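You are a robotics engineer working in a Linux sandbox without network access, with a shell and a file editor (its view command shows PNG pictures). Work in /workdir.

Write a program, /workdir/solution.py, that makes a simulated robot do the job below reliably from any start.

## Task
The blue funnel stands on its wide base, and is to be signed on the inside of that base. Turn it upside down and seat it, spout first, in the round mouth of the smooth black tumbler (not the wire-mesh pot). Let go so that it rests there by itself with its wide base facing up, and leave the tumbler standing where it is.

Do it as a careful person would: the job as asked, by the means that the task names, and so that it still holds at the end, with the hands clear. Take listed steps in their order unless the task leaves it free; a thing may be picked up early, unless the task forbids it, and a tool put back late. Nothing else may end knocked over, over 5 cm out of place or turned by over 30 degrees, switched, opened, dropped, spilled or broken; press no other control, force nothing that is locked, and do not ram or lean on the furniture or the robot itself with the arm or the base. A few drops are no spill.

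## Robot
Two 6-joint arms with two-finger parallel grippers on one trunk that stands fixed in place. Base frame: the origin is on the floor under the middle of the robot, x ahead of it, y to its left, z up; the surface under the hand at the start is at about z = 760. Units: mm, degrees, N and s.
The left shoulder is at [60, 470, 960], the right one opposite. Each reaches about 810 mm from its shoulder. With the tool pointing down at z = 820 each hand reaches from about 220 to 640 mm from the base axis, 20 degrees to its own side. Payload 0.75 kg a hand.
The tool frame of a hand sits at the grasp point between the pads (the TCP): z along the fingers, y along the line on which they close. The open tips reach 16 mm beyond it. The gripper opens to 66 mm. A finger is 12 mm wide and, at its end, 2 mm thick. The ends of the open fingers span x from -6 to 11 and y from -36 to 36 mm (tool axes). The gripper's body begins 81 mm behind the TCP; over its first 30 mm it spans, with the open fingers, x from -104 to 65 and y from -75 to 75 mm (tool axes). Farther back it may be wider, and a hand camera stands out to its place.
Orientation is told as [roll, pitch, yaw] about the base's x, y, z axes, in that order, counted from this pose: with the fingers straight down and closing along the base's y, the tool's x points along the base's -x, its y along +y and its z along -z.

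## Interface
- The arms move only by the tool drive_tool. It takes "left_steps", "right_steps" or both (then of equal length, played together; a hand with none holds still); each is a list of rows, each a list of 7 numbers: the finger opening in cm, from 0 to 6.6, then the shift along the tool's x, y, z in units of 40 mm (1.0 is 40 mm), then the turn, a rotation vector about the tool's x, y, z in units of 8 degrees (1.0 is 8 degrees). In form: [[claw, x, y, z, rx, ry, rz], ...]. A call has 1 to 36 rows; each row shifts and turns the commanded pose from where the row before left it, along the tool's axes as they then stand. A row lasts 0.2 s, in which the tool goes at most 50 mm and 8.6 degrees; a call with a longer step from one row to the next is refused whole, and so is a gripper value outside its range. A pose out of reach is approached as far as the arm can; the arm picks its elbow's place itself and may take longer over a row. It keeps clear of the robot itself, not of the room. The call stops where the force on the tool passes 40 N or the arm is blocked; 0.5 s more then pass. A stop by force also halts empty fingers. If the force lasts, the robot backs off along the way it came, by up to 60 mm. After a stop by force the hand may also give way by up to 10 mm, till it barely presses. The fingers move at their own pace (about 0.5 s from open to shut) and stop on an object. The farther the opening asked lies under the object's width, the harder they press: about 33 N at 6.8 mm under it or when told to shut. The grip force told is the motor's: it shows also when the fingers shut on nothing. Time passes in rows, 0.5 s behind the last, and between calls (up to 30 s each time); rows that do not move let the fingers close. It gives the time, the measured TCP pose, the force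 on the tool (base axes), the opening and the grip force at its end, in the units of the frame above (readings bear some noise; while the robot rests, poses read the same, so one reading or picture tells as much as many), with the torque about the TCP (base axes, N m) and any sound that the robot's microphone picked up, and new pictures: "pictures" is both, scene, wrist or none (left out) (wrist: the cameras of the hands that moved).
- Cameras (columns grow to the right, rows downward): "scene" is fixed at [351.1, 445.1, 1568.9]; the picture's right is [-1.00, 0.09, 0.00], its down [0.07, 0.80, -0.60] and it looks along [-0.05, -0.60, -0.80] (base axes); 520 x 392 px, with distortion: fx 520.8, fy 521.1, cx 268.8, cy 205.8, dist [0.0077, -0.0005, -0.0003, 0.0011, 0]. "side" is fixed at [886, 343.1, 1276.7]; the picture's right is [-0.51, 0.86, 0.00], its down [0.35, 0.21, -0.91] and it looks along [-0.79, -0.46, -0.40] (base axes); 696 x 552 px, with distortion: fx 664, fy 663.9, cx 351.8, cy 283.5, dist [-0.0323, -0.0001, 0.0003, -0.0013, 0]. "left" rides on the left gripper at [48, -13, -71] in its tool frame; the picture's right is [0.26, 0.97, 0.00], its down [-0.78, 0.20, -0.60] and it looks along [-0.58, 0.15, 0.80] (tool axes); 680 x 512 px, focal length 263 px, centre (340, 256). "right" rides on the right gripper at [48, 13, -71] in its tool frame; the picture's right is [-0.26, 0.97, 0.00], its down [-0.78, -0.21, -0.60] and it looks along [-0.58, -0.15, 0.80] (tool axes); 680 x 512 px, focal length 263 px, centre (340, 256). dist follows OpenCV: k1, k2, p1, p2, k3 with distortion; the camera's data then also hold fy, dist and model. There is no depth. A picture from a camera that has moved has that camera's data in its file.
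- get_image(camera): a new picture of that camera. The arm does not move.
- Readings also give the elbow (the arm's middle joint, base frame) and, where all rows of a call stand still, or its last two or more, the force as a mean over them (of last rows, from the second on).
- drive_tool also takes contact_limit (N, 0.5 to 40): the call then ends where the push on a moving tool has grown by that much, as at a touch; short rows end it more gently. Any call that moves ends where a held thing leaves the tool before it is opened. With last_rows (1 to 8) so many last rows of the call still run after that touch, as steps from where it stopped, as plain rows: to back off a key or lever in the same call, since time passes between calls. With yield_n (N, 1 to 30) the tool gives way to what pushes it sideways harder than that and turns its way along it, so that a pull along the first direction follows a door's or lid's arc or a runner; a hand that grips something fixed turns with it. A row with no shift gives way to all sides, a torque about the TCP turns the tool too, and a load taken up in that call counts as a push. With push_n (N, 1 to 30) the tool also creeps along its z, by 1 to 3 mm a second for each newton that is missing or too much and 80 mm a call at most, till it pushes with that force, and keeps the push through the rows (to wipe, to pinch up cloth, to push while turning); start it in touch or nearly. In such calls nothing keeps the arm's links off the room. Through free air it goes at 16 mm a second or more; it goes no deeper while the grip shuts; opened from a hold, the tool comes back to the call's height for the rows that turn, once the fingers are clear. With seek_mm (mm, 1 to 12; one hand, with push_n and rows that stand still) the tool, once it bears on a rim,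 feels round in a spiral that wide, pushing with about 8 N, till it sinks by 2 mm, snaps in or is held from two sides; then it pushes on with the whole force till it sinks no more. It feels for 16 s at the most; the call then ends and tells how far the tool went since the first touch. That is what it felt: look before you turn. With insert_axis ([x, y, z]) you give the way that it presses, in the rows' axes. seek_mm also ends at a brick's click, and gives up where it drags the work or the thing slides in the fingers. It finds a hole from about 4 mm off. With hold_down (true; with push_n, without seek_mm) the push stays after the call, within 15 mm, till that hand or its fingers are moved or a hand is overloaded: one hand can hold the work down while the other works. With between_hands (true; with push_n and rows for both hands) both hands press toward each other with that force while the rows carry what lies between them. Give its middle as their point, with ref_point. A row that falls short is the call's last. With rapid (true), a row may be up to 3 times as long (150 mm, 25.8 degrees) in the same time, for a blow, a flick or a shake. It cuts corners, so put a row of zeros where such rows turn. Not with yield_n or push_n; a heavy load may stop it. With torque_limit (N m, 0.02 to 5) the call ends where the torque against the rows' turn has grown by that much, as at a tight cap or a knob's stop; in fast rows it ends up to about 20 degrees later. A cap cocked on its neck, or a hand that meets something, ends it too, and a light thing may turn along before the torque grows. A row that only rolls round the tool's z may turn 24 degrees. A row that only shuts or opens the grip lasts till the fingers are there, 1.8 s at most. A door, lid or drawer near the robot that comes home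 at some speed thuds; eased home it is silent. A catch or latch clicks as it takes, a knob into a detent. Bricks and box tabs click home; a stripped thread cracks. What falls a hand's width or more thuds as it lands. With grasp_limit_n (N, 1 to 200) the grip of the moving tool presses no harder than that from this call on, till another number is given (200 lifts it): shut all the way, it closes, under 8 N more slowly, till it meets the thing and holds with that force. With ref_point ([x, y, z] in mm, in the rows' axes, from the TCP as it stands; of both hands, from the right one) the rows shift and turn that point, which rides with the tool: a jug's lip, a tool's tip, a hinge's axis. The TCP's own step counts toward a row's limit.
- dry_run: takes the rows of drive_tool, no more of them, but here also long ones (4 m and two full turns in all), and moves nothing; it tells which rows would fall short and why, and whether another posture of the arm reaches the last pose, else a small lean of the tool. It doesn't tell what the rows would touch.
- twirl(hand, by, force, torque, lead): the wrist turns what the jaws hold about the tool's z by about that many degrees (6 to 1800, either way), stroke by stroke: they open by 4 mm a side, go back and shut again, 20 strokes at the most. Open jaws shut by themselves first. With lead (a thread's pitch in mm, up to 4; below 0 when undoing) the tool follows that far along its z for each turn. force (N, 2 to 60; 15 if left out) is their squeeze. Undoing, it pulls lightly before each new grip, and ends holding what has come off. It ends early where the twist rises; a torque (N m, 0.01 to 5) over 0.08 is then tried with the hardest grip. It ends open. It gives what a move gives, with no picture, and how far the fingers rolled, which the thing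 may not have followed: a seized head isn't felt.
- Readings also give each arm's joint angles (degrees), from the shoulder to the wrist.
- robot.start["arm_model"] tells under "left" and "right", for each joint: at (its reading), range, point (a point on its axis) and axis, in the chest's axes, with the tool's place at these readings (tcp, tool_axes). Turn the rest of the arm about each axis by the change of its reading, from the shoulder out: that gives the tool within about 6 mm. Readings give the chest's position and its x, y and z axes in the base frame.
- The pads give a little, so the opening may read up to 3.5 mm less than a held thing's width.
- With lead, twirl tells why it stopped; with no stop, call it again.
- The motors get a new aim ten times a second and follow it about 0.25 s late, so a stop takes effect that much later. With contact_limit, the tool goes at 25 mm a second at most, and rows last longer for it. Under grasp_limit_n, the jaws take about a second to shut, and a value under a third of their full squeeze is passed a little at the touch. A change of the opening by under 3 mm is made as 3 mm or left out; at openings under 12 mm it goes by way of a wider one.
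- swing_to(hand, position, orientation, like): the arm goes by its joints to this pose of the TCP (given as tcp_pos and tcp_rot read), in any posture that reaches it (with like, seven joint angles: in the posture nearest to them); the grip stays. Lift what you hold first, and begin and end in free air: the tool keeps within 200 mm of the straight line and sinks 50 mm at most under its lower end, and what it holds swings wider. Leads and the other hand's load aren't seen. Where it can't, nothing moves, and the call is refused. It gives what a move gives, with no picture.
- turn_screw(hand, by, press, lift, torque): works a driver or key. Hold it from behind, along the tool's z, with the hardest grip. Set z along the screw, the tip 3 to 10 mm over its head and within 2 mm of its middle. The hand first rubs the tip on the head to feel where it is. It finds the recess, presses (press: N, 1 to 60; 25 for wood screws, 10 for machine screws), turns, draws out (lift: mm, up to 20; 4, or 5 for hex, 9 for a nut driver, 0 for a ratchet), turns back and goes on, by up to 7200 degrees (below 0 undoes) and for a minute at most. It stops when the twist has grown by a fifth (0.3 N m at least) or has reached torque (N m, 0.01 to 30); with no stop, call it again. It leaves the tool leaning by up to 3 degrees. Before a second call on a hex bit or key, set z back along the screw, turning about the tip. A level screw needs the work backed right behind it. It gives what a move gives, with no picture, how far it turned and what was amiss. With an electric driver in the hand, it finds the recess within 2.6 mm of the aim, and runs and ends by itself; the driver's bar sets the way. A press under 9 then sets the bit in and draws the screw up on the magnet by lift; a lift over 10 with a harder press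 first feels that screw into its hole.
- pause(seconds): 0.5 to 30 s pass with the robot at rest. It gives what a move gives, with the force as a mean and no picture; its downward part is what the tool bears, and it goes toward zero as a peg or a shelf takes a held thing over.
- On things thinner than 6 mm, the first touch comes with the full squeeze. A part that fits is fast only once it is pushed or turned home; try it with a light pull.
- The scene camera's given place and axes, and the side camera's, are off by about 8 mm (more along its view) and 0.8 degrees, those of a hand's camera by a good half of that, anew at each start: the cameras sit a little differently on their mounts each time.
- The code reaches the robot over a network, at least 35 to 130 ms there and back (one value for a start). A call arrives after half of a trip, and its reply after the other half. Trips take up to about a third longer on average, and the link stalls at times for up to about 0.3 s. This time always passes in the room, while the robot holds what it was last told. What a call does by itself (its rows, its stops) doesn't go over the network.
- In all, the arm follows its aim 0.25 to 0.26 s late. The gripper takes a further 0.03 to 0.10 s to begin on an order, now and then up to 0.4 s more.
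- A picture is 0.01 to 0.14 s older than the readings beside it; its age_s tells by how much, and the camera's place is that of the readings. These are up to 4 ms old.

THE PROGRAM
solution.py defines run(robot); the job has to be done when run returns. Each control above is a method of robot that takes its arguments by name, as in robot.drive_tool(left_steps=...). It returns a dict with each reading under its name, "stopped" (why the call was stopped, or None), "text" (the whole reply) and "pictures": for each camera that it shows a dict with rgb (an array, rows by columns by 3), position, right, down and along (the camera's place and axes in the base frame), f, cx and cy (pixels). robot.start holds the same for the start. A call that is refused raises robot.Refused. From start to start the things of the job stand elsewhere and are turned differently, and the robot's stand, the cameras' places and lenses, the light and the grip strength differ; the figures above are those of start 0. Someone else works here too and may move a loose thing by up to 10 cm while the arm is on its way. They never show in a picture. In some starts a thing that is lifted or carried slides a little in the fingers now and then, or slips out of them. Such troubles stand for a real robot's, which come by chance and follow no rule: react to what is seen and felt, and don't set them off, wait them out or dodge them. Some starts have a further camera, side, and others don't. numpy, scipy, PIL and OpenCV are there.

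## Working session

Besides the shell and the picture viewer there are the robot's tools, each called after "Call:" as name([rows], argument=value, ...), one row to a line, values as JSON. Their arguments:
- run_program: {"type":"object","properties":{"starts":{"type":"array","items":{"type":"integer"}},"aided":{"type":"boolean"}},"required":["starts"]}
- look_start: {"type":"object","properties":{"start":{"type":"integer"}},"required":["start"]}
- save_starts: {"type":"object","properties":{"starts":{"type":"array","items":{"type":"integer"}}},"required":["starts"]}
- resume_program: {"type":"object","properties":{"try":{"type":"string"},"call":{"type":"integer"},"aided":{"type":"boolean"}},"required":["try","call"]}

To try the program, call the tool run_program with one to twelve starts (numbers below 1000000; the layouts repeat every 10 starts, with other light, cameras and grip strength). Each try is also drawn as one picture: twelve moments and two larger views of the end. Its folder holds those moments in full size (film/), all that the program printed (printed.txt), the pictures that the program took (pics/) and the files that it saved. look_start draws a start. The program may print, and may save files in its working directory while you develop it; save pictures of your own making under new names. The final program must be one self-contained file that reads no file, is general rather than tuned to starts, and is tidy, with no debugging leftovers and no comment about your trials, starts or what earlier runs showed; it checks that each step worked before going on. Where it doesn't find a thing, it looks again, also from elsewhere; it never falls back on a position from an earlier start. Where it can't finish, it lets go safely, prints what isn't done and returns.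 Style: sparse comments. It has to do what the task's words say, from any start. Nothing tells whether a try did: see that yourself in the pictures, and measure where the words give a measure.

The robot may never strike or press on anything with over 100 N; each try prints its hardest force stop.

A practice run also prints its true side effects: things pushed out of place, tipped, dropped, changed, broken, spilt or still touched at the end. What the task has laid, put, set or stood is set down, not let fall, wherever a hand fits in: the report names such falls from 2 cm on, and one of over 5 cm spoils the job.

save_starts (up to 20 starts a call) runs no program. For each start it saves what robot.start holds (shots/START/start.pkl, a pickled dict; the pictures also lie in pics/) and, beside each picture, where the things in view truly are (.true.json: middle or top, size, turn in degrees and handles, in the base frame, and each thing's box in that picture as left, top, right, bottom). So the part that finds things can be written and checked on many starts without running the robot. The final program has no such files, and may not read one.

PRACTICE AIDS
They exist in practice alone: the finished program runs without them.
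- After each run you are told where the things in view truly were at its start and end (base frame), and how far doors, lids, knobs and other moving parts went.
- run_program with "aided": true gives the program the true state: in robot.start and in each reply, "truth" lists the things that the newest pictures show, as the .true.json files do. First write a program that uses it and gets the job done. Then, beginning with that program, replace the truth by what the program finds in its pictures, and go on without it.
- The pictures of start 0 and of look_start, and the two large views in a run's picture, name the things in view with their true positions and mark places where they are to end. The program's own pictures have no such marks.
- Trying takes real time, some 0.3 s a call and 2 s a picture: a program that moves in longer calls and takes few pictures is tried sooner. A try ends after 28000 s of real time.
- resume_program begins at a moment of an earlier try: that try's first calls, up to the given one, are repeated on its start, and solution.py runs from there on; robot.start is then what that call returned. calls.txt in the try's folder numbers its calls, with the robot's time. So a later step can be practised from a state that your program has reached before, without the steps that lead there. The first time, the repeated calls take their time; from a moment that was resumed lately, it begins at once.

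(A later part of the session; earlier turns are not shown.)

```bash
cd /workdir/dev; ls; wc -l vis.py arm.py job.py; cat job.py
```

```text
a.txt
an1.py
arm.py
b.txt
dbg.py
draw.py
e1.py
e2.py
fault.py
fing.py
fing2.py
job.py
kin.py
lg.py
lib0.py
mk.sh
mont.py
off.py
old
rp.py
scan.py
t1.py
t10.py
t11.py
t12.py
t13.py
t2.py
t3.py
t4.py
t5.py
t6.py
t7.py
t8.py
t9.py
vis.py
wrap.py
  489 vis.py
  150 arm.py
  493 job.py
 1132 total


# ---------------------------------------------------------------- the job

TRIES = 12
OPEN = 66.0
PAD = np.array([2.7, 0.0, 0.0])  # middle of the pads in the tool frame
TIPS = np.array([2.7, 0.0, 14.0])  # where they bear on the tapered spout
SPOUT_GRIP = 82.0  # height of the tips over the wide base
SPOUT_WIDTHS, RIM_WIDTHS = (13.5, 24.0), (0.7, 10.0)  # openings that a sound grip reads
RIM_SLANT = 31 * DEG  # between the fingers on the rim and the funnel's axis
PASS_HEIGHT = TABLE + 230
CARRY_HEIGHT = TABLE + 285  # of the wide base, with the spout's tip over the tumbler's rim
HAND_BULK = np.array([*itertools.product(np.linspace(-104, 65, 5), np.linspace(-75, 75, 5), (-81, -130)),
                      *itertools.product([0], (-45, 45), (10, -40))])


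def other(hand):
    return HANDS[hand == "left"]


def side(hand):
    return 1.0 if hand == "left" else -1.0


def level(v):
    return v * [1, 1, 0]


def backed(pose, distance):
    return pose[0] - distance * pose[1][:, 2], pose[1]


def raised(pose, height):
    return pose[0] + height * UP, pose[1]


def spout_grip(funnel, R):
    return funnel.p + SPOUT_GRIP * funnel.axis - R @ TIPS, R


def rim_grip(funnel, outward, flip):
    """The tool pose with a finger on either face of the wall, at the rim in that direction."""
    a, u = funnel.axis, across(outward, funnel.axis)
    R = frame(a * np.cos(RIM_SLANT) - u * np.sin(RIM_SLANT), flip * u)
    return funnel.p + 51.5 * u + 10.5 * a - R @ PAD, R


class Job:
    def __init__(self, robot):
        self.rig = Rig(robot)
        self.funnel = self.tumbler = self.tab = self.spot = None
        self.holder = None
        self.held = self.held_tab = None  # the funnel's base and axis, and its tab, in the holder's tool frame
        self.errors = {}  # each camera's last correction
        self.tools = {}  # each hand's pose as last seen

    # ---- seeing

    def calibrate(self):
        rig = self.rig
        for hand, arm in rig.arms.items():
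            reply = rig.robot.start
            for x in (None, 400, 480):
                if x:
                    self.park(hand, x)
                    reply = dict(rig.reply, pictures=rig.robot.get_image(camera=hand)["pictures"])
                mount, met = fit_mount(reply, hand)
                if met > 380:
                    arm.mount = mount
                    break

    def view(self, name):
        view = self.rig.view(name)
        view.error = self.errors.get(name, view.error)
        return view

    def keep(self, views):
        for view in views:
            self.errors[view.name] = view.error
            if view.tool:
                self.tools[view.name] = view.corrected(*view.tool)
            if view.name == self.holder:
                p, R = self.tools[view.name]
                axis = self.funnel.axis @ R
                self.held_tab = swing(self.held[1], axis) @ self.held_tab
                self.held = ((self.funnel.p - p) @ R, axis)

    def search(self, colour, views):
        """Finds the funnel or the tumbler in these views, else from further places with the free hands."""
        def best(views):
            found = [(*detect(view, colour), view) for view in views]
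            found = [f for f in found if f[1] is not None]
            if not found:
                return None
            _, body, view = max(found, key=lambda f: sum(g[0] for g in found + [f] if norm(g[1].p - f[1].p) < 60))
            if colour == "blue":
                self.tab = tab_direction(view, body)
            return body

        body = best(views)
        for x, y, lean in ((380, 200, 0), (430, 170, 20), (300, 170, 0), (380, 380, 10), (450, 330, 30)):
            for hand in HANDS:
                if body is None and hand != self.holder:
                    self.park(hand, x, y, lean * DEG)
                    body = best([self.view(name) for name in [hand] + self.rig.fixed])
        if body is None:
            raise Trouble("the funnel is not to be seen" if colour == "blue" else "the tumbler is not to be seen")
        return body

    def follow(self, view, guesses, reaches=(40, 90, 200)):
        """Fits the funnel in a hand's view, near one of the poses in which it is expected."""
        start, best = view.error, (0.0,)
        for guess, reach in itertools.product(guesses, reaches):
            funnel, view.error = copy.copy(guess), start
            if reach:
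                aim_view(view, funnel, reach)
            fit([view], [funnel], (24, 16, 10, 6, 4, 3, 2) if reach else (10, 6, 4, 3, 2))
            best = max(best, (support(view, funnel), funnel, view.error), key=lambda found: found[0])
            if best[0] > 0.58:
                break
        if not best[0]:
            raise Trouble(f"the {view.name} hand's camera does not show the funnel where it should be")
        _, self.funnel, view.error = best
        self.keep([view])

    def is_gripping(self):
        return RIM_WIDTHS[0] < self.rig.gap(self.holder) < SPOUT_WIDTHS[1]

    def check_hold(self):
        """Makes sure that the funnel is still in the hand, and sees how it sits there."""
        if not self.is_gripping():
            raise Trouble("the funnel is no longer in the fingers")
        view = self.view(self.holder)
        view.screen = {"blue": self.tumbler}
        p, R = view.corrected(*view.tool)
        pivots = [R @ turn([0, a * DEG, 0]) for a in (0, 20, -20, 40, -40, 65, -65)]
        guesses = [make_funnel(p + S @ self.held[0], S @ self.held[1]) for S in pivots]
        self.follow(view.pinned(), guesses, (0, 25, 70))
        return view

    def reckon(self):
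        """Moves the held funnel along with the hand's readings."""
        if not self.is_gripping():
            raise Trouble("the funnel is no longer in the fingers")
        (p, R), error = self.rig.pose(self.holder), self.errors[self.holder]
        p, R = self.tools[self.holder] = p + error[:3], turn(error[3:]) @ R
        self.funnel = make_funnel(p + R @ self.held[0], R @ self.held[1])
        print('    reckon', self.off_seat(), 'axis', self.funnel.axis / DEG)  # dev

    def look_at_seat(self):
        """Fits funnel and tumbler in each view, then in all together. False unless some view bears out both."""
        views = [self.check_hold()] if self.holder else []
        views += [self.view(name) for name in self.rig.cameras if name != self.holder]
        bodies, edges = [make_funnel(self.funnel.p, self.funnel.axis), make_tumbler(self.tumbler.p)], {}
        for j, view in enumerate(views):
            funnel, tumbler = pair = [copy.copy(body) for body in bodies]
            view.screen = {"blue": tumbler, "dark": funnel}
            if view.name != self.holder:
                aim_view(view, funnel, 50 if view.tool else 25)
                fit([view], [funnel], (24, 16, 10, 6, 4, 3, 2) if view.tool else (10, 6, 4, 3, 2))
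            slide_body(view, tumbler, 30 if view.tool else 15)
            fit([view], pair, (12, 8, 5, 3, 2))
            edges.update({(i, j): view.edges(body, 2) for i, body in enumerate(pair) if support(view, body)})
            DEBUG(view, pair)  # dev
        if not any((0, j) in edges and (1, j) in edges for j in range(len(views))):
            return False
        fit(views, bodies, (100, 30, 10, 4, 2, 2), edges)
        self.funnel, self.tumbler = bodies
        self.keep([view for j, view in enumerate(views) if (0, j) in edges])
        print('    seat', self.off_seat(), 'axis', self.funnel.axis / DEG, 'held', self.held[0], self.held[1] * 100, 'tumbler', self.tumbler.p)  # dev
        return True

    def off_seat(self):
        return self.funnel.p - self.tumbler.p - SEAT * UP

    def is_seated(self):
        off = self.off_seat()
        return angle(self.funnel.axis, -UP) < 8 * DEG and abs(off[2]) < 8 and norm(off[:2]) < 14

    # ---- moving

    def park(self, hand, x=380, y=260, lean=0.0):
        """Takes an empty hand up and to its own side, looking at the table."""
        arm = self.rig.arms[hand]
        p, R = arm.aim
        goal = np.array([x, side(hand) * y, TABLE + 320]), frame([np.sin(lean), 0, -np.cos(lean)], [0, 1, 0])
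        inward = unit(level(arm.shoulder - p))
        options = []
        for pull in (0, 60, 120):
            clear = (p + max(0.0, TABLE + 260 - p[2]) * UP + pull * inward, R)
            options.append((pull / 100, [clear, goal]))
            for roll in (-120 * DEG, 120 * DEG):
                midway = ((clear[0] + goal[0]) / 2, swing(R[:, 2], -UP) @ R @ turn(roll * UP))
                options.append((3 + pull / 100, [clear, midway, goal]))
        arm.opening = OPEN
        try:
            goals = self.rig.easiest(hand, options)
        except Trouble:
            self.rig.go(hand, [options[0][1][0]])
            self.rig.swing_to(hand, goal)
        else:
            self.rig.go(hand, goals)

    def let_go(self, hand):
        """Opens the hand, draws it back along its fingers and parks it."""
        rig = self.rig
        if hand == self.holder:
            self.holder = None
        if rig.arms[hand].opening < OPEN:
            rig.grip(hand, OPEN)
        p, R = rig.pose(hand)
        if self.funnel and norm(p - self.funnel.p - 40 * self.funnel.axis) < 130:
            rig.nudge(hand, -70 * self.tools.get(hand, (p, R))[1][:, 2], mm=15)
        self.park(hand)

    def approach(self, hand, grip, distances, tolerance):
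        """Closes in on the pose grip(funnel) along the fingers, looking and correcting at each distance."""
        rig = self.rig
        for looks, distance in enumerate(list(distances) + [0, 0, 0, None]):
            before = self.funnel
            self.follow(self.view(hand), [before])
            if looks and norm(self.funnel.p - before.p) > 30:
                raise Trouble("the funnel has moved")
            self.tab = swing(before.axis, self.funnel.axis) @ self.tab
            (p, R), (goal, G) = self.tools[hand], grip(self.funnel)
            miss = (goal - p) @ G
            print('    miss', miss, rotvec(R.T @ G) / DEG)  # dev
            if np.all(abs(miss) < np.array(tolerance) * (2 if distance is None else 1)):
                return
            if distance is None or (miss[2] < 35 and norm(miss[:2]) > 22):
                break
            if norm(miss[:2]) > 20:
                rig.nudge(hand, G[:, :2] @ miss[:2], G @ R.T, 20)
                p, R = p + G[:, :2] @ miss[:2], G
            # The joints lag the same only if the hand keeps coming from the same side.
            run_up = 25 * G[:, 2] * (miss[2] - distance < 10)
            rig.nudge(hand, goal - distance * G[:, 2] - p, G @ R.T, run_up=run_up)
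        raise Trouble(f"the {hand} hand does not line up with the funnel")

    def take(self, hand, widths):
        self.rig.grip(hand, 0.0)
        if not widths[0] < self.rig.gap(hand) < widths[1]:
            raise Trouble(f"the {hand} hand missed its grip")
        p, R = self.tools[hand]
        self.holder, self.held, self.held_tab = hand, ((self.funnel.p - p) @ R, self.funnel.axis @ R), self.tab @ R

    def holds_spout(self):
        return self.held[0] @ self.held[1] < -50

    def holding_pose(self, p, axis, spin):
        """The tool pose that puts the held funnel's base at p and its axis that way, spun about it."""
        R = self.rig.arms[self.holder].aim[1]
        R = turn(spin * axis) @ swing(R @ self.held[1], axis) @ R
        return p - R @ self.held[0], R

    def carry(self, options):
        hand = self.holder
        self.rig.go(hand, self.rig.easiest(hand, options, self.held[0]), 25.0, 6.0, self.held[0])
        self.check_hold()

    def lift(self, height):
        """Raises the held funnel's base to that height, drawing it in where the arm would be stretched."""
        arm, rise = self.rig.arms[self.holder], height - self.funnel.p[2]
        if rise > 15:
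            inward = unit(level(arm.shoulder - arm.aim[0]))
            first = raised(arm.aim, rise if self.funnel.axis[2] < -0.7 else min(rise, 25.0))
            p, R = raised(arm.aim, rise)
            self.carry([(pull / 15, [first, (p + pull * inward, R)]) for pull in (0, 30, 60, 100)])

    # ---- steps

    def survey(self):
        """With both hands empty, finds the tumbler and the funnel, which may have come to lie in it."""
        if self.tumbler and self.funnel and norm(self.off_seat()[:2]) < 100:
            self.funnel = make_funnel(self.tumbler.p + SEAT * UP, -UP)
            for hand in sorted(HANDS, key=lambda hand: -self.reach(hand, self.tumbler)):
                self.watch(hand, 24)
                if self.look_at_seat():
                    self.tab = tab_direction(self.view(hand), self.funnel)
                    return self.park(hand)
                self.park(hand)
        views = [self.view(name) for name in self.rig.cameras]
        self.tumbler = self.search("dark", views)
        self.funnel = self.search("blue", views)
        if self.spot is None:
            self.spot = self.funnel.p
        print('    found', self.funnel.p, self.funnel.axis, 'tab', self.tab, 'tumbler', self.tumbler.p)  # dev

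    def reach(self, hand, body):
        return norm(level(body.p - self.rig.arms[hand].shoulder))

    def crowding(self, pose):
        """A cost for bringing the hand close to the tumbler."""
        P, (radius, height) = HAND_BULK @ pose[1].T + pose[0] - self.tumbler.p, TUMBLER[1]
        room = np.maximum(np.hypot(P[:, 0], P[:, 1]) - radius, P[:, 2] - height).min()
        return (max(0.0, 40 - room) / 10) ** 2

    def pick_by_spout(self):
        rig = self.rig
        hand = min(HANDS, key=lambda h: max(self.reach(h, self.funnel) / 620, self.reach(other(h), self.tumbler) / 700))
        self.park(other(hand))
        out = unit(level(self.funnel.p - rig.arms[hand].shoulder))
        options = []
        for lean in np.array([0, 10, 20, 30, 40]) * DEG:
            grip = spout_grip(self.funnel, frame(out * np.sin(lean) - UP * np.cos(lean), np.cross(UP, out)))
            options.append((lean / (8 * DEG) + self.crowding(grip), [backed(grip, 110), grip]))
        above, (_, R) = rig.easiest(hand, options)
        rig.go(hand, [above])
        view = self.view(hand)
        self.follow(view, [self.funnel])
        self.tab = tab_direction(view, self.funnel)
        self.approach(hand, lambda funnel: spout_grip(funnel, R), (55, 28), [2.5, 4.0, 5.0])
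        self.take(hand, SPOUT_WIDTHS)

    def pick_by_rim(self):
        """Takes a funnel that lies on its side, or sits askew in the tumbler."""
        rig, funnel = self.rig, self.funnel
        top = across(UP + 0.05 * heading(0), funnel.axis)
        options = []
        for hand, spin, flip in itertools.product(HANDS, np.arange(-180, 180, 15) * DEG, (1, -1)):
            outward = turn(spin * funnel.axis) @ top
            grip = rim_grip(funnel, outward, flip)
            if grip[1][2, 2] < -0.6 and grip[0][2] > TABLE + 65 and angle(outward, self.tab) > 45 * DEG:
                goals = [raised(backed(grip, 100), 40), backed(grip, 100), grip]
                cost = max(0, self.reach(hand, self.tumbler) - 600) / 10 + 5 * (1 + grip[1][2, 2])
                cost += max(self.crowding(grip), self.crowding(backed(grip, 50))) + rig.strain(hand, goals)
                options.append((cost, hand, goals, outward, flip))
        cost, hand, goals, outward, flip = min(options, key=lambda option: option[0], default=[OUT_OF_REACH] * 5)
        if cost >= OUT_OF_REACH:
            raise Trouble("the funnel lies out of reach")
        self.park(other(hand))
        rig.go(hand, goals[:2])
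        self.funnel = make_funnel(funnel.p, funnel.axis)
        self.approach(hand, lambda funnel: rim_grip(funnel, outward, flip), (50, 22), [6.0, 3.0, 4.0])
        self.take(hand, RIM_WIDTHS)

    def pass_over(self):
        """Holds the funnel out with its wide base to the other hand, which takes it by the top of its rim."""
        rig, giver = self.rig, self.holder
        taker = other(giver)

        def rim_ways(funnel):
            grips = [rim_grip(funnel, UP, flip) for flip in (1, -1)]
            return [(float(grip[1][0, 0] > 0), [backed(grip, 100), grip]) for grip in grips]

        self.lift(TABLE + 155)
        options = []
        for x, y, azimuth in itertools.product((400, 440, 480), (-60, -10, 40, 90), (90, 78)):
            p, axis = np.array([x, side(giver) * y, PASS_HEIGHT]), heading(side(giver) * azimuth * DEG)
            farthest = make_funnel(p + 20 * axis + 20 * UP, axis)
            cost = min(cost + rig.strain(taker, goals) for cost, goals in rim_ways(farthest))
            cost += max(0, 170 - norm(level(p - self.tumbler.p))) / 40 + max(0, self.tumbler.p[0] - x) / 50
            for spin in np.arange(-150, 151, 15) * DEG:
                pose = self.holding_pose(p, axis, spin)
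                if angle(pose[1] @ self.held_tab, UP) > 55 * DEG:
                    options.append((cost + 3 * (1 - abs(pose[1][2, 1])) + 0.3 * abs(spin), [pose]))
        self.carry(options)
        standoff, (_, R) = rig.easiest(taker, rim_ways(self.funnel))
        rig.go(taker, [backed(standoff, 40), standoff])
        self.check_hold()
        self.tab = self.tools[giver][1] @ self.held_tab
        self.approach(taker, lambda funnel: rim_grip(funnel, UP, np.sign(R[2, 1])), (50, 22), [6.0, 3.0, 4.0])
        given = self.held, self.held_tab
        self.take(taker, RIM_WIDTHS)
        try:
            self.check_hold()
        except Trouble:
            self.holder, (self.held, self.held_tab) = giver, given
            raise
        self.let_go(giver)
        self.check_hold()

    def hover(self):
        """Brings the funnel, spout down, over the tumbler."""
        self.lift(CARRY_HEIGHT)
        p = np.append(self.tumbler.p[:2], CARRY_HEIGHT)
        to_watcher = unit(level(self.rig.arms[other(self.holder)].shoulder - p))
        options = []
        for spin in np.arange(-180, 180, 15) * DEG:
            over, seated = (self.holding_pose(q, -UP, spin) for q in (p, self.tumbler.p + SEAT * UP))
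            in_the_way = max(0.0, unit(level(over[0] - p)) @ to_watcher + 0.2)
            options.append((0.3 * abs(spin) + 6 * in_the_way, [over, seated]))
        self.carry([(0, self.rig.easiest(self.holder, options, self.held[0])[:1])])

    def watch(self, hand, dip):
        """Sets a free hand's camera to see the tumbler's mouth, and what is over it, from the side."""
        arm, target = self.rig.arms[hand], self.tumbler.p + 160 * UP
        out = unit(level(target - arm.shoulder))
        options = []
        for distance, swerve, more in itertools.product((300, 350, 410), (0, 15, -15, 30, -30), (0, -6, 6, 12)):
            ahead = turn(swerve * DEG * UP) @ out
            sight, z = (ahead * np.cos(d * DEG) - UP * np.sin(d * DEG) for d in (dip + more, dip + more + 18))
            R = frame(z, np.cross(UP, ahead))
            cost = distance / 30 + abs(swerve) / 30 + abs(more) / 6
            options.append((cost, [(target - distance * sight - R @ arm.mount[0], R)]))
        self.rig.go(hand, self.rig.easiest(hand, options))

    def seat(self):
        """Lowers the funnel into the tumbler's mouth, looking and correcting on the way, and lets go."""
        rig, hand = self.rig, self.holder
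        self.hover()
        self.watch(other(hand), 34)
        heights = [58, 28, 11, 1]
        for _ in range(12):
            self.reckon()
            # Lower down, funnel and tumbler hide too much of each other.
            if self.off_seat()[2] > 20 and not self.look_at_seat():
                self.lift(CARRY_HEIGHT)
                self.tumbler = self.search("dark", [self.view(name) for name in rig.cameras])
                raise Trouble("the tumbler was not where it had been seen")
            off = self.off_seat()
            aside, tilt = norm(off[:2]), angle(self.funnel.axis, -UP)
            if off[2] < 4.5 and aside < 4 and tilt < 4 * DEG:
                return self.let_go(hand)
            if off[2] < 90 and aside > 24:
                self.lift(CARRY_HEIGHT)
                raise Trouble("the spout missed the tumbler's mouth")
            lower = next((h for h in heights if h < off[2] - 5), heights[-1])
            height = lower if aside + 60 * tilt < 6 + 0.5 * lower else max(off[2] - 4, heights[-2])
            (p, R), S = self.tools[hand], swing(self.funnel.axis, -UP)
            rig.nudge(hand, self.tumbler.p + (SEAT + height) * UP - S @ R @ self.held[0] - p, S, 8.0)
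        raise Trouble("the funnel does not line up with the tumbler")

    def set_down(self):
        """Puts the held funnel back near its first place, handy for the arm that is nearer to the tumbler."""
        (rim, _), (tip, length) = FUNNEL[0], FUNNEL[-1]
        dip = np.arctan2(rim - tip, length)
        rests = [(UP, 0.0)] if self.holds_spout() else [
            (heading(a) * np.cos(dip) - UP * np.sin(dip), rim * np.cos(dip)) for a in np.arange(12) * 30 * DEG]
        self.tried(self.lift, CARRY_HEIGHT)
        away = level(self.spot - self.tumbler.p)
        spots = [self.tumbler.p + unit(away) * distance for distance in (max(norm(away), 150), 150)]
        shoulder = self.rig.arms[min(HANDS, key=lambda hand: self.reach(hand, self.tumbler))].shoulder
        options = []
        for spot, (axis, height), spin in itertools.product(spots, rests, np.arange(-180, 180, 30) * DEG):
            pose = self.holding_pose(spot - 30 * level(axis) + (height + 4) * UP, axis, spin)
            if pose[1][2, 2] < -0.6 and pose[0][2] > TABLE + 65:
                awkward = 8 * (1 - axis @ unit(level(spot - shoulder))) + norm(spot - shoulder) / 30
                options.append((5 * (1 + pose[1][2, 2]) + awkward + self.crowding(pose), [raised(pose, 150), pose]))
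        goals = self.rig.easiest(self.holder, options, self.held[0])
        self.tried(self.rig.go, self.holder, goals, 15.0, 6.0, self.held[0])
        if self.rig.pose(self.holder)[0][2] < goals[-1][0][2] + 20:
            self.let_go(self.holder)

    def attempt(self):
        """Goes on from the present state. True if the funnel is seen to rest in its seat."""
        if not self.holder:
            self.survey()
            if self.is_seated():
                return True
            if self.funnel.axis[2] > 0.9:
                self.pick_by_spout()
            else:
                self.pick_by_rim()
        self.check_hold()
        if self.holds_spout():
            self.pass_over()
        self.seat()
        self.clear_hands()
        self.survey()
        return self.is_seated()

    def tried(self, step, *args):
        try:
            return step(*args)
        except (Trouble, self.rig.robot.Refused, ValueError, cv2.error) as trouble:
            print("Trouble:", trouble)

    def clear_hands(self):
        """Parks every hand that does not hold the funnel."""
        if self.holder and not self.is_gripping():
            self.holder = None
        for hand in HANDS:
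            if hand != self.holder:
                self.tried(self.let_go, hand)

    def run(self):
        self.tried(self.calibrate)
        failed_in_hand = 0
        for tries_left in reversed(range(TRIES)):
            if self.tried(self.attempt):
                print("The funnel rests in the tumbler.")
                return
            self.clear_hands()
            if self.holder and (failed_in_hand >= 3 or tries_left < 2):
                self.tried(self.set_down)
            failed_in_hand = failed_in_hand + 1 if self.holder else 0
        print("Not done: the funnel was not seen to rest in the tumbler.")


def run(robot):
    Job(robot).run()
```

```bash
cd /workdir; ls runs | tail -20; cat runs/019_start9054/full.txt | cut -c1-220 | tail -120
```

```text
016_start7033
016_start7044
016_start7055
016_start7066
016_start7077
016_start7088
016_start7099
017_start8000
017_start8011
017_start8024
017_start8035
017_start8046
017_start8059
018_start9000
018_start9016
018_start9023
018_start9037
019_start9023
019_start9043
019_start9054
  #62 right    miss [-0.7  0.7 -0.1] [ 0.   0.4 -0.6]
  #63 t80.4 r n2 p[ 412. -109.  864.] q[ 61.  35.  86. -46.  64.  37.] F[ -6. -11.   5.] gap 15.0/33.2  
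Trouble: the right hand missed its grip
  #64 t81.6 l n3 p[ 382.  261. 1075.] q[32.  5. 80.  1. 95. 33.] F[ 6. -4. -0.] gap 65.9/0.0  
  #65 t83.2 r n2 p[ 411. -110.  862.] q[ 61.  35.  87. -46.  64.  37.] F[-2. -3.  2.] gap 65.9/0.1  
  #66 t85.0 r n6 p[370. -96. 894.] q[ 66.  32.  85. -43.  72.  36.] F[ 2.  0. -9.] gap 65.9/0.2  
  #67 t88.7 r n15 p[ 383. -256. 1072.] q[34.  6. 80. -0. 95. 33.] F[15. 11.  3.] gap 65.9/0.0  
  #68 scene  #69 right  #70 left  #71 side    found [386.3 -84.4 812.1] [ 0.8 -0.5 -0.4] tab [-0.5 -0.8  0.2] tumbler [ 428.1 -250.5  760. ]
  #72 t92.8 l n3 p[ 382.  262. 1077.] q[32.  5. 80.  1. 95. 33.] F[ 4. -3.  1.] gap 65.9/0.0  
  #73 t96.0 r n13 p[348. -82. 939.] q[ 68.  27.  83. -40.  76.  35.] F[-0.  2.  5.] gap 65.9/0.1  
  #74 right    miss [ -7.   -5.6 102.7] [ 2.2  0.1 -0.6]
  #75 t98.2 r n7 p[385. -95. 903.] q[ 64.  31.  85. -44.  70.  36.] F[-4. -5.  4.] gap 65.9/0.1  
  #76 right    miss [ 0.9  2.2 49.6] [0.1 0.1 0.1]
  #77 t99.8 r n4 p[ 401. -101.  882.] q[ 62.  34.  85. -46.  67.  37.] F[0. 3. 5.] gap 65.9/0.2  
  #78 right    miss [ 2.7  1.9 21.8] [-0.  -0.3  0.8]
  #79 t101.4 r n4 p[ 412. -108.  864.] q[ 61.  35.  86. -47.  64.  39.] F[0. 3. 6.] gap 65.9/0.2  
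  #80 right    miss [-0.7  2.2 -0.3] [ 0.   0.5 -1.1]
  #81 t103.0 r n2 p[ 413. -108.  863.] q[ 61.  35.  86. -48.  64.  40.] F[0. 2. 7.] gap 14.4/32.5  
Trouble: the right hand missed its grip
  #82 t104.2 l n3 p[ 382.  262. 1078.] q[32.  5. 80.  1. 95. 33.] F[ 4. -1.  0.] gap 65.9/0.1  
  #83 t105.6 r n2 p[ 412. -108.  863.] q[ 61.  35.  86. -47.  64.  40.] F[-2. -1.  5.] gap 65.9/0.0  
  #84 t107.4 r n6 p[370. -94. 893.] q[ 66.  32.  85. -44.  72.  38.] F[ 1.  0. -9.] gap 65.9/0.1  
  #85 t111.0 r n15 p[ 382. -256. 1072.] q[34.  6. 80. -0. 95. 34.] F[14. 10.  4.] gap 65.9/0.0  
  #86 scene  #87 right  #88 left  #89 side    found [387.8 -81.8 812.1] [ 0.7 -0.6 -0.4] tab [-0.6 -0.8  0.1] tumbler [ 428.1 -250.4  760. ]
  #90 t115.5 l n3 p[ 381.  262. 1079.] q[32.  5. 80.  1. 95. 33.] F[ 3. -2. -0.] gap 65.9/0.0  
  #91 t118.5 r n12 p[350. -78. 938.] q[ 68.  29.  81. -40.  77.  36.] F[1. 3. 5.] gap 65.9/0.1  
  #92 right    miss [ -5.2  -7.2 102.5] [ 2.3  0.  -0.5]
  #93 t120.7 r n7 p[386. -93. 905.] q[ 64.  32.  83. -44.  72.  37.] F[-1.  2.  6.] gap 65.9/0.2  
  #94 right    miss [ 1.5  2.7 50.4] [ 0.5  0.4 -0.4]
  #95 t122.3 r n4 p[ 401. -101.  882.] q[ 62.  35.  84. -45.  69.  37.] F[-0.  4.  6.] gap 65.9/0.0  
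  #96 right    miss [ 1.8  2.8 21.9] [-0.3 -0.5  0.8]
  #97 t124.1 r n4 p[ 412. -107.  864.] q[ 61.  36.  85. -46.  66.  40.] F[-1.  3.  4.] gap 65.9/0.0  
  #98 right    miss [ 0.2  2.3 -0.4] [ 0.1  0.3 -1.1]
  #99 t125.5 r n2 p[ 413. -108.  862.] q[ 61.  36.  85. -47.  66.  40.] F[-0.  2.  6.] gap 13.5/32.9  
Trouble: the right hand missed its grip
  #100 t126.7 l n3 p[ 381.  262. 1079.] q[32.  5. 80.  1. 95. 33.] F[ 3. -1.  1.] gap 65.9/0.2  
  #101 t128.1 r n2 p[ 414. -108.  862.] q[ 61.  36.  85. -47.  66.  40.] F[1. 2. 3.] gap 65.5/0.0  
  #102 t129.9 r n6 p[370. -92. 892.] q[ 66.  34.  83. -44.  74.  38.] F[ 1. -0. -8.] gap 65.5/0.1  
  #103 t133.5 r n15 p[ 383. -256. 1073.] q[34.  6. 80. -0. 95. 34.] F[14. 10.  5.] gap 65.5/0.1  
  #104 scene  #105 right  #106 left  #107 side    found [390.5 -86.8 812.1] [ 0.7 -0.6 -0.3] tab [-0.6 -0.8  0.1] tumbler [ 428.3 -250.3  760. ]
  #108 t137.1 l n3 p[ 381.  262. 1079.] q[32.  5. 80.  1. 95. 33.] F[ 2. -1.  0.] gap 65.9/0.0  
  #109 t140.3 r n13 p[351. -80. 938.] q[ 69.  29.  81. -41.  78.  37.] F[0. 2. 6.] gap 65.5/0.1  
  #110 right    miss [ -9.4  -4.2 101.1] [1.2 1.4 0.6]
  #111 t142.4 r n7 p[386. -94. 904.] q[ 64.  33.  81. -43.  74.  37.] F[-3. -3.  4.] gap 65.5/0.1  
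  #112 right    miss [-0.9  2.  50.3] [0.2 0.3 0.1]
  #113 t144.0 r n4 p[ 402. -100.  882.] q[ 62.  36.  81. -44.  71.  38.] F[-1.  1.  5.] gap 65.5/0.0  
  #114 right    miss [ 1.7  1.5 22.6] [-0.1 -0.4  0.1]
  #115 t145.6 r n4 p[ 414. -107.  864.] q[ 61.  37.  83. -46.  68.  39.] F[-0.  2.  5.] gap 65.5/0.2  
  #116 right    miss [ 0.1  1.8 -0.9] [ 0.   0.4 -0.4]
  #117 t147.2 r n2 p[ 415. -108.  864.] q[ 61.  37.  83. -46.  68.  39.] F[-0. -0.  6.] gap 14.6/33.0  
Trouble: the right hand missed its grip
  #118 t148.4 l n3 p[ 380.  262. 1080.] q[32.  5. 80.  1. 95. 33.] F[ 1. -0. -0.] gap 65.9/0.0  
  #119 t149.8 r n2 p[ 415. -108.  862.] q[ 61.  37.  83. -46.  68.  40.] F[-4. -8.  3.] gap 65.9/0.1  
  #120 t151.6 r n6 p[373. -90. 893.] q[ 66.  35.  80. -43.  76.  38.] F[ 1. -1. -9.] gap 65.9/0.0  
  #121 t155.0 r n14 p[ 382. -257. 1073.] q[34.  6. 80. -0. 94. 34.] F[14. 10.  4.] gap 65.9/0.1  
  #122 scene  #123 right  #124 left  #125 side    found [396.1 -83.5 812. ] [ 0.7 -0.6 -0.3] tab [-0.6 -0.8  0.1] tumbler [ 428.1 -250.3  760. ]
  #126 t159.8 l n3 p[ 380.  262. 1080.] q[32.  5. 80.  1. 95. 33.] F[ 1. -1.  0.] gap 65.9/0.0  
  #127 t162.8 r n12 p[355. -76. 939.] q[ 68.  31.  78. -41.  80.  37.] F[0. 3. 6.] gap 65.9/0.1  
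  #128 right    miss [ -8.2  -4.3 101.2] [1.2 2.  0.2]
  #129 t165.0 r n7 p[389. -92. 900.] q[ 64.  36.  78. -42.  77.  37.] F[ -8. -14.   1.] gap 65.9/0.1  
  #130 right    miss [-1.2 -0.1 47.4] [-0.4 -0.5  0.8]
  #131 t166.6 r n4 p[406. -97. 886.] q[ 62.  37.  79. -43.  73.  38.] F[2. 2. 5.] gap 65.9/0.1  
  #132 right    miss [ 4.9  2.4 25.3] [ 0.8  0.6 -0.5]
  #133 t168.2 r n4 p[ 416. -107.  864.] q[ 60.  38.  80. -44.  71.  39.] F[-0.  3.  6.] gap 65.9/0.1  
  #134 right    miss [ 1.6  2.5 -1.3] [-0.1 -0.7  0.6]
  #135 t169.6 r n2 p[ 417. -108.  864.] q[ 60.  39.  80. -45.  70.  39.] F[-1.  1.  7.] gap 15.0/32.9  
Trouble: the right hand missed its grip
  #136 t170.8 l n3 p[ 380.  262. 1080.] q[32.  5. 80.  1. 95. 33.] F[ 0. -1.  0.] gap 65.9/0.0  
  #137 t172.2 r n2 p[ 417. -108.  863.] q[ 60.  39.  80. -45.  70.  40.] F[1. 2. 5.] gap 65.9/0.0  
  #138 t174.0 r n6 p[378. -89. 893.] q[ 66.  37.  77. -42.  79.  38.] F[ 1. -1. -8.] gap 65.9/0.0  
  #139 t177.4 r n14 p[ 383. -256. 1073.] q[34.  6. 80. -0. 95. 34.] F[14. 10.  4.] gap 65.9/0.1  
  #140 scene  #141 right  #142 left  #143 side    found [396.5 -84.2 812. ] [ 0.7 -0.6 -0.3] tab [-0.7 -0.7 -0.1] tumbler [ 428.1 -250.4  760. ]
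  #144 t180.9 l n3 p[ 380.  262. 1080.] q[32.  5. 80.  1. 95. 33.] F[ 2. -1.  0.] gap 65.9/0.0  
  #145 t183.9 r n12 p[356. -76. 938.] q[ 68.  32.  76. -41.  82.  38.] F[1. 3. 6.] gap 65.9/0.0  
  #146 right    miss [ -9.5  -3.3 100.3] [0.8 1.9 0.4]
  #147 t186.1 r n7 p[390. -90. 901.] q[ 64.  36.  76. -42.  78.  38.] F[ -8. -14.   2.] gap 65.9/0.0  
  #148 right    miss [-1.2  0.  48.1] [-0.1 -0.   0.5]
  #149 t187.7 r n4 p[406. -96. 885.] q[ 62.  38.  76. -42.  75.  39.] F[0. 3. 6.] gap 65.9/0.1  
  #150 right    miss [ 3.7  2.3 25.1] [ 0.4  0.2 -0.7]
  #151 t189.3 r n4 p[ 416. -106.  864.] q[ 61.  39.  78. -44.  72.  40.] F[-0.  2.  4.] gap 65.9/0.1  
  #152 right    miss [ 0.2  1.6 -1. ] [-0.1  0.1  0. ]
  #153 t190.8 r n2 p[ 417. -106.  863.] q[ 60.  39.  79. -44.  72.  40.] F[0. 4. 6.] gap 15.0/33.0  
Trouble: the right hand missed its grip
  #154 t192.0 l n3 p[ 380.  262. 1081.] q[32.  5. 80.  1. 95. 33.] F[ 0. -0.  1.] gap 65.9/0.0  
  #155 t193.4 r n2 p[ 417. -107.  863.] q[ 60.  39.  79. -44.  72.  39.] F[-0. -1.  4.] gap 65.9/0.1  
  #156 t195.2 r n6 p[376. -87. 892.] q[ 66.  38.  75. -42.  80.  38.] F[  1.  -1. -10.] gap 65.9/0.1  
  #157 t198.6 r n14 p[ 381. -257. 1072.] q[34.  6. 81. -0. 94. 34.] F[13.  8.  3.] gap 65.9/0.0  
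  #158 scene  #159 right  #160 left  #161 side    found [398.6 -81.6 812.1] [ 0.7 -0.6 -0.3] tab [-0.6 -0.8  0.1] tumbler [ 428.2 -250.4  760. ]
  #162 t202.1 l n3 p[ 380.  262. 1081.] q[32.  5. 80.  1. 95. 33.] F[ 0. -1.  0.] gap 65.9/0.1  
  #163 t205.1 r n12 p[357. -72. 938.] q[ 68.  33.  74. -41.  83.  39.] F[0. 3. 5.] gap 65.9/0.0  
  #164 right    miss [-10.5  -4.  100.4] [0.7 2.3 0.1]
  #165 t207.3 r n7 p[392. -87. 902.] q[ 64.  38.  73. -41.  80.  37.] F[ -9. -16.   2.] gap 65.9/0.0  
  #166 right    miss [ 0.2  0.7 48. ] [-0.4 -0.5  1. ]
  #167 t208.9 r n4 p[407. -93. 885.] q[ 62.  39.  75. -42.  76.  39.] F[1. 3. 6.] gap 65.9/0.1  
  #168 right    miss [ 3.9  1.8 24.5] [ 0.5  0.7 -0.8]
  #169 t210.5 r n4 p[ 417. -104.  865.] q[ 60.  40.  77. -43.  74.  40.] F[0. 3. 6.] gap 65.9/0.1  
  #170 right    miss [ 1.5  2.6 -0.3] [ 0.1 -0.5  0.5]
  #171 t212.1 r n2 p[ 417. -105.  862.] q[ 60.  40.  77. -43.  74.  40.] F[-1.  1.  6.] gap 14.2/33.0  
Trouble: the right hand missed its grip
  #172 t213.3 l n3 p[ 380.  262. 1081.] q[32.  5. 80.  1. 95. 33.] F[1. 0. 0.] gap 65.9/0.0  
  #173 t214.7 r n2 p[ 417. -105.  862.] q[ 60.  40.  77. -43.  73.  40.] F[-1. -0.  3.] gap 65.9/0.0  
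  #174 t216.5 r n6 p[379. -84. 892.] q[ 66.  40.  73. -41.  82.  38.] F[ 1. -0. -9.] gap 65.9/0.0  
  #175 t219.9 r n14 p[ 382. -256. 1072.] q[34.  6. 81.  0. 94. 34.] F[14. 10.  5.] gap 65.9/0.0  
  #176 scene  #177 right  #178 left  #179 side    found [398.9 -82.2 812.1] [ 0.7 -0.6 -0.3] tab [-0.6 -0.8  0.2] tumbler [ 428.1 -250.4  760. ]
  #180 t223.8 l n3 p[ 380.  262. 1081.] q[32.  5. 80.  1. 95. 33.] F[ 1. -0.  0.] gap 65.9/0.1  
  #181 t226.8 r n12 p[358. -70. 938.] q[ 68.  35.  72. -40.  85.  39.] F[1. 2. 6.] gap 65.9/0.0  
  #182 right    miss [-10.6  -3.   99.8] [0.7 2.3 0.5]
  #183 t229.0 r n7 p[391. -86. 901.] q[ 64.  39.  72. -41.  82.  38.] F[ -9. -14.   2.] gap 65.9/0.1  
  #184 right    miss [-1.   0.2 48.3] [-0.6 -0.3  1.1]
  #185 t230.6 r n4 p[407. -92. 885.] q[ 62.  40.  73. -42.  78.  40.] F[-0.  4.  6.] gap 65.9/0.1  
  #186 right    miss [ 4.   2.1 25.4] [ 0.5  0.4 -0.8]
  #187 t232.3 r n4 p[ 416. -103.  864.] q[ 61.  41.  75. -43.  75.  41.] F[0. 2. 5.] gap 65.9/0.0  
  #188 right    miss [-0.3  2.2 -0.8] [-0.   0.  -0.6]
  #189 t234.0 r n2 p[ 417. -104.  864.] q[ 61.  41.  76. -43.  75.  41.] F[2. 5. 8.] gap 15.0/33.4  
Trouble: the right hand missed its grip
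  #190 t235.2 l n3 p[ 380.  262. 1081.] q[32.  4. 80.  1. 95. 33.] F[ 1. -1. -0.] gap 65.9/0.0  
  #191 t236.6 r n2 p[ 418. -104.  863.] q[ 60.  41.  76. -43.  75.  41.] F[1. 3. 3.] gap 65.7/0.1  
  #192 t238.4 r n6 p[379. -83. 891.] q[ 65.  40.  71. -40.  84.  39.] F[ 1. -0. -9.] gap 65.7/0.0  
  #193 t241.8 r n14 p[ 382. -256. 1072.] q[34.  6. 81.  0. 94. 34.] F[14.  9.  4.] gap 65.7/0.0  
Not done: the funnel was not seen to rest in the tumbler.
```

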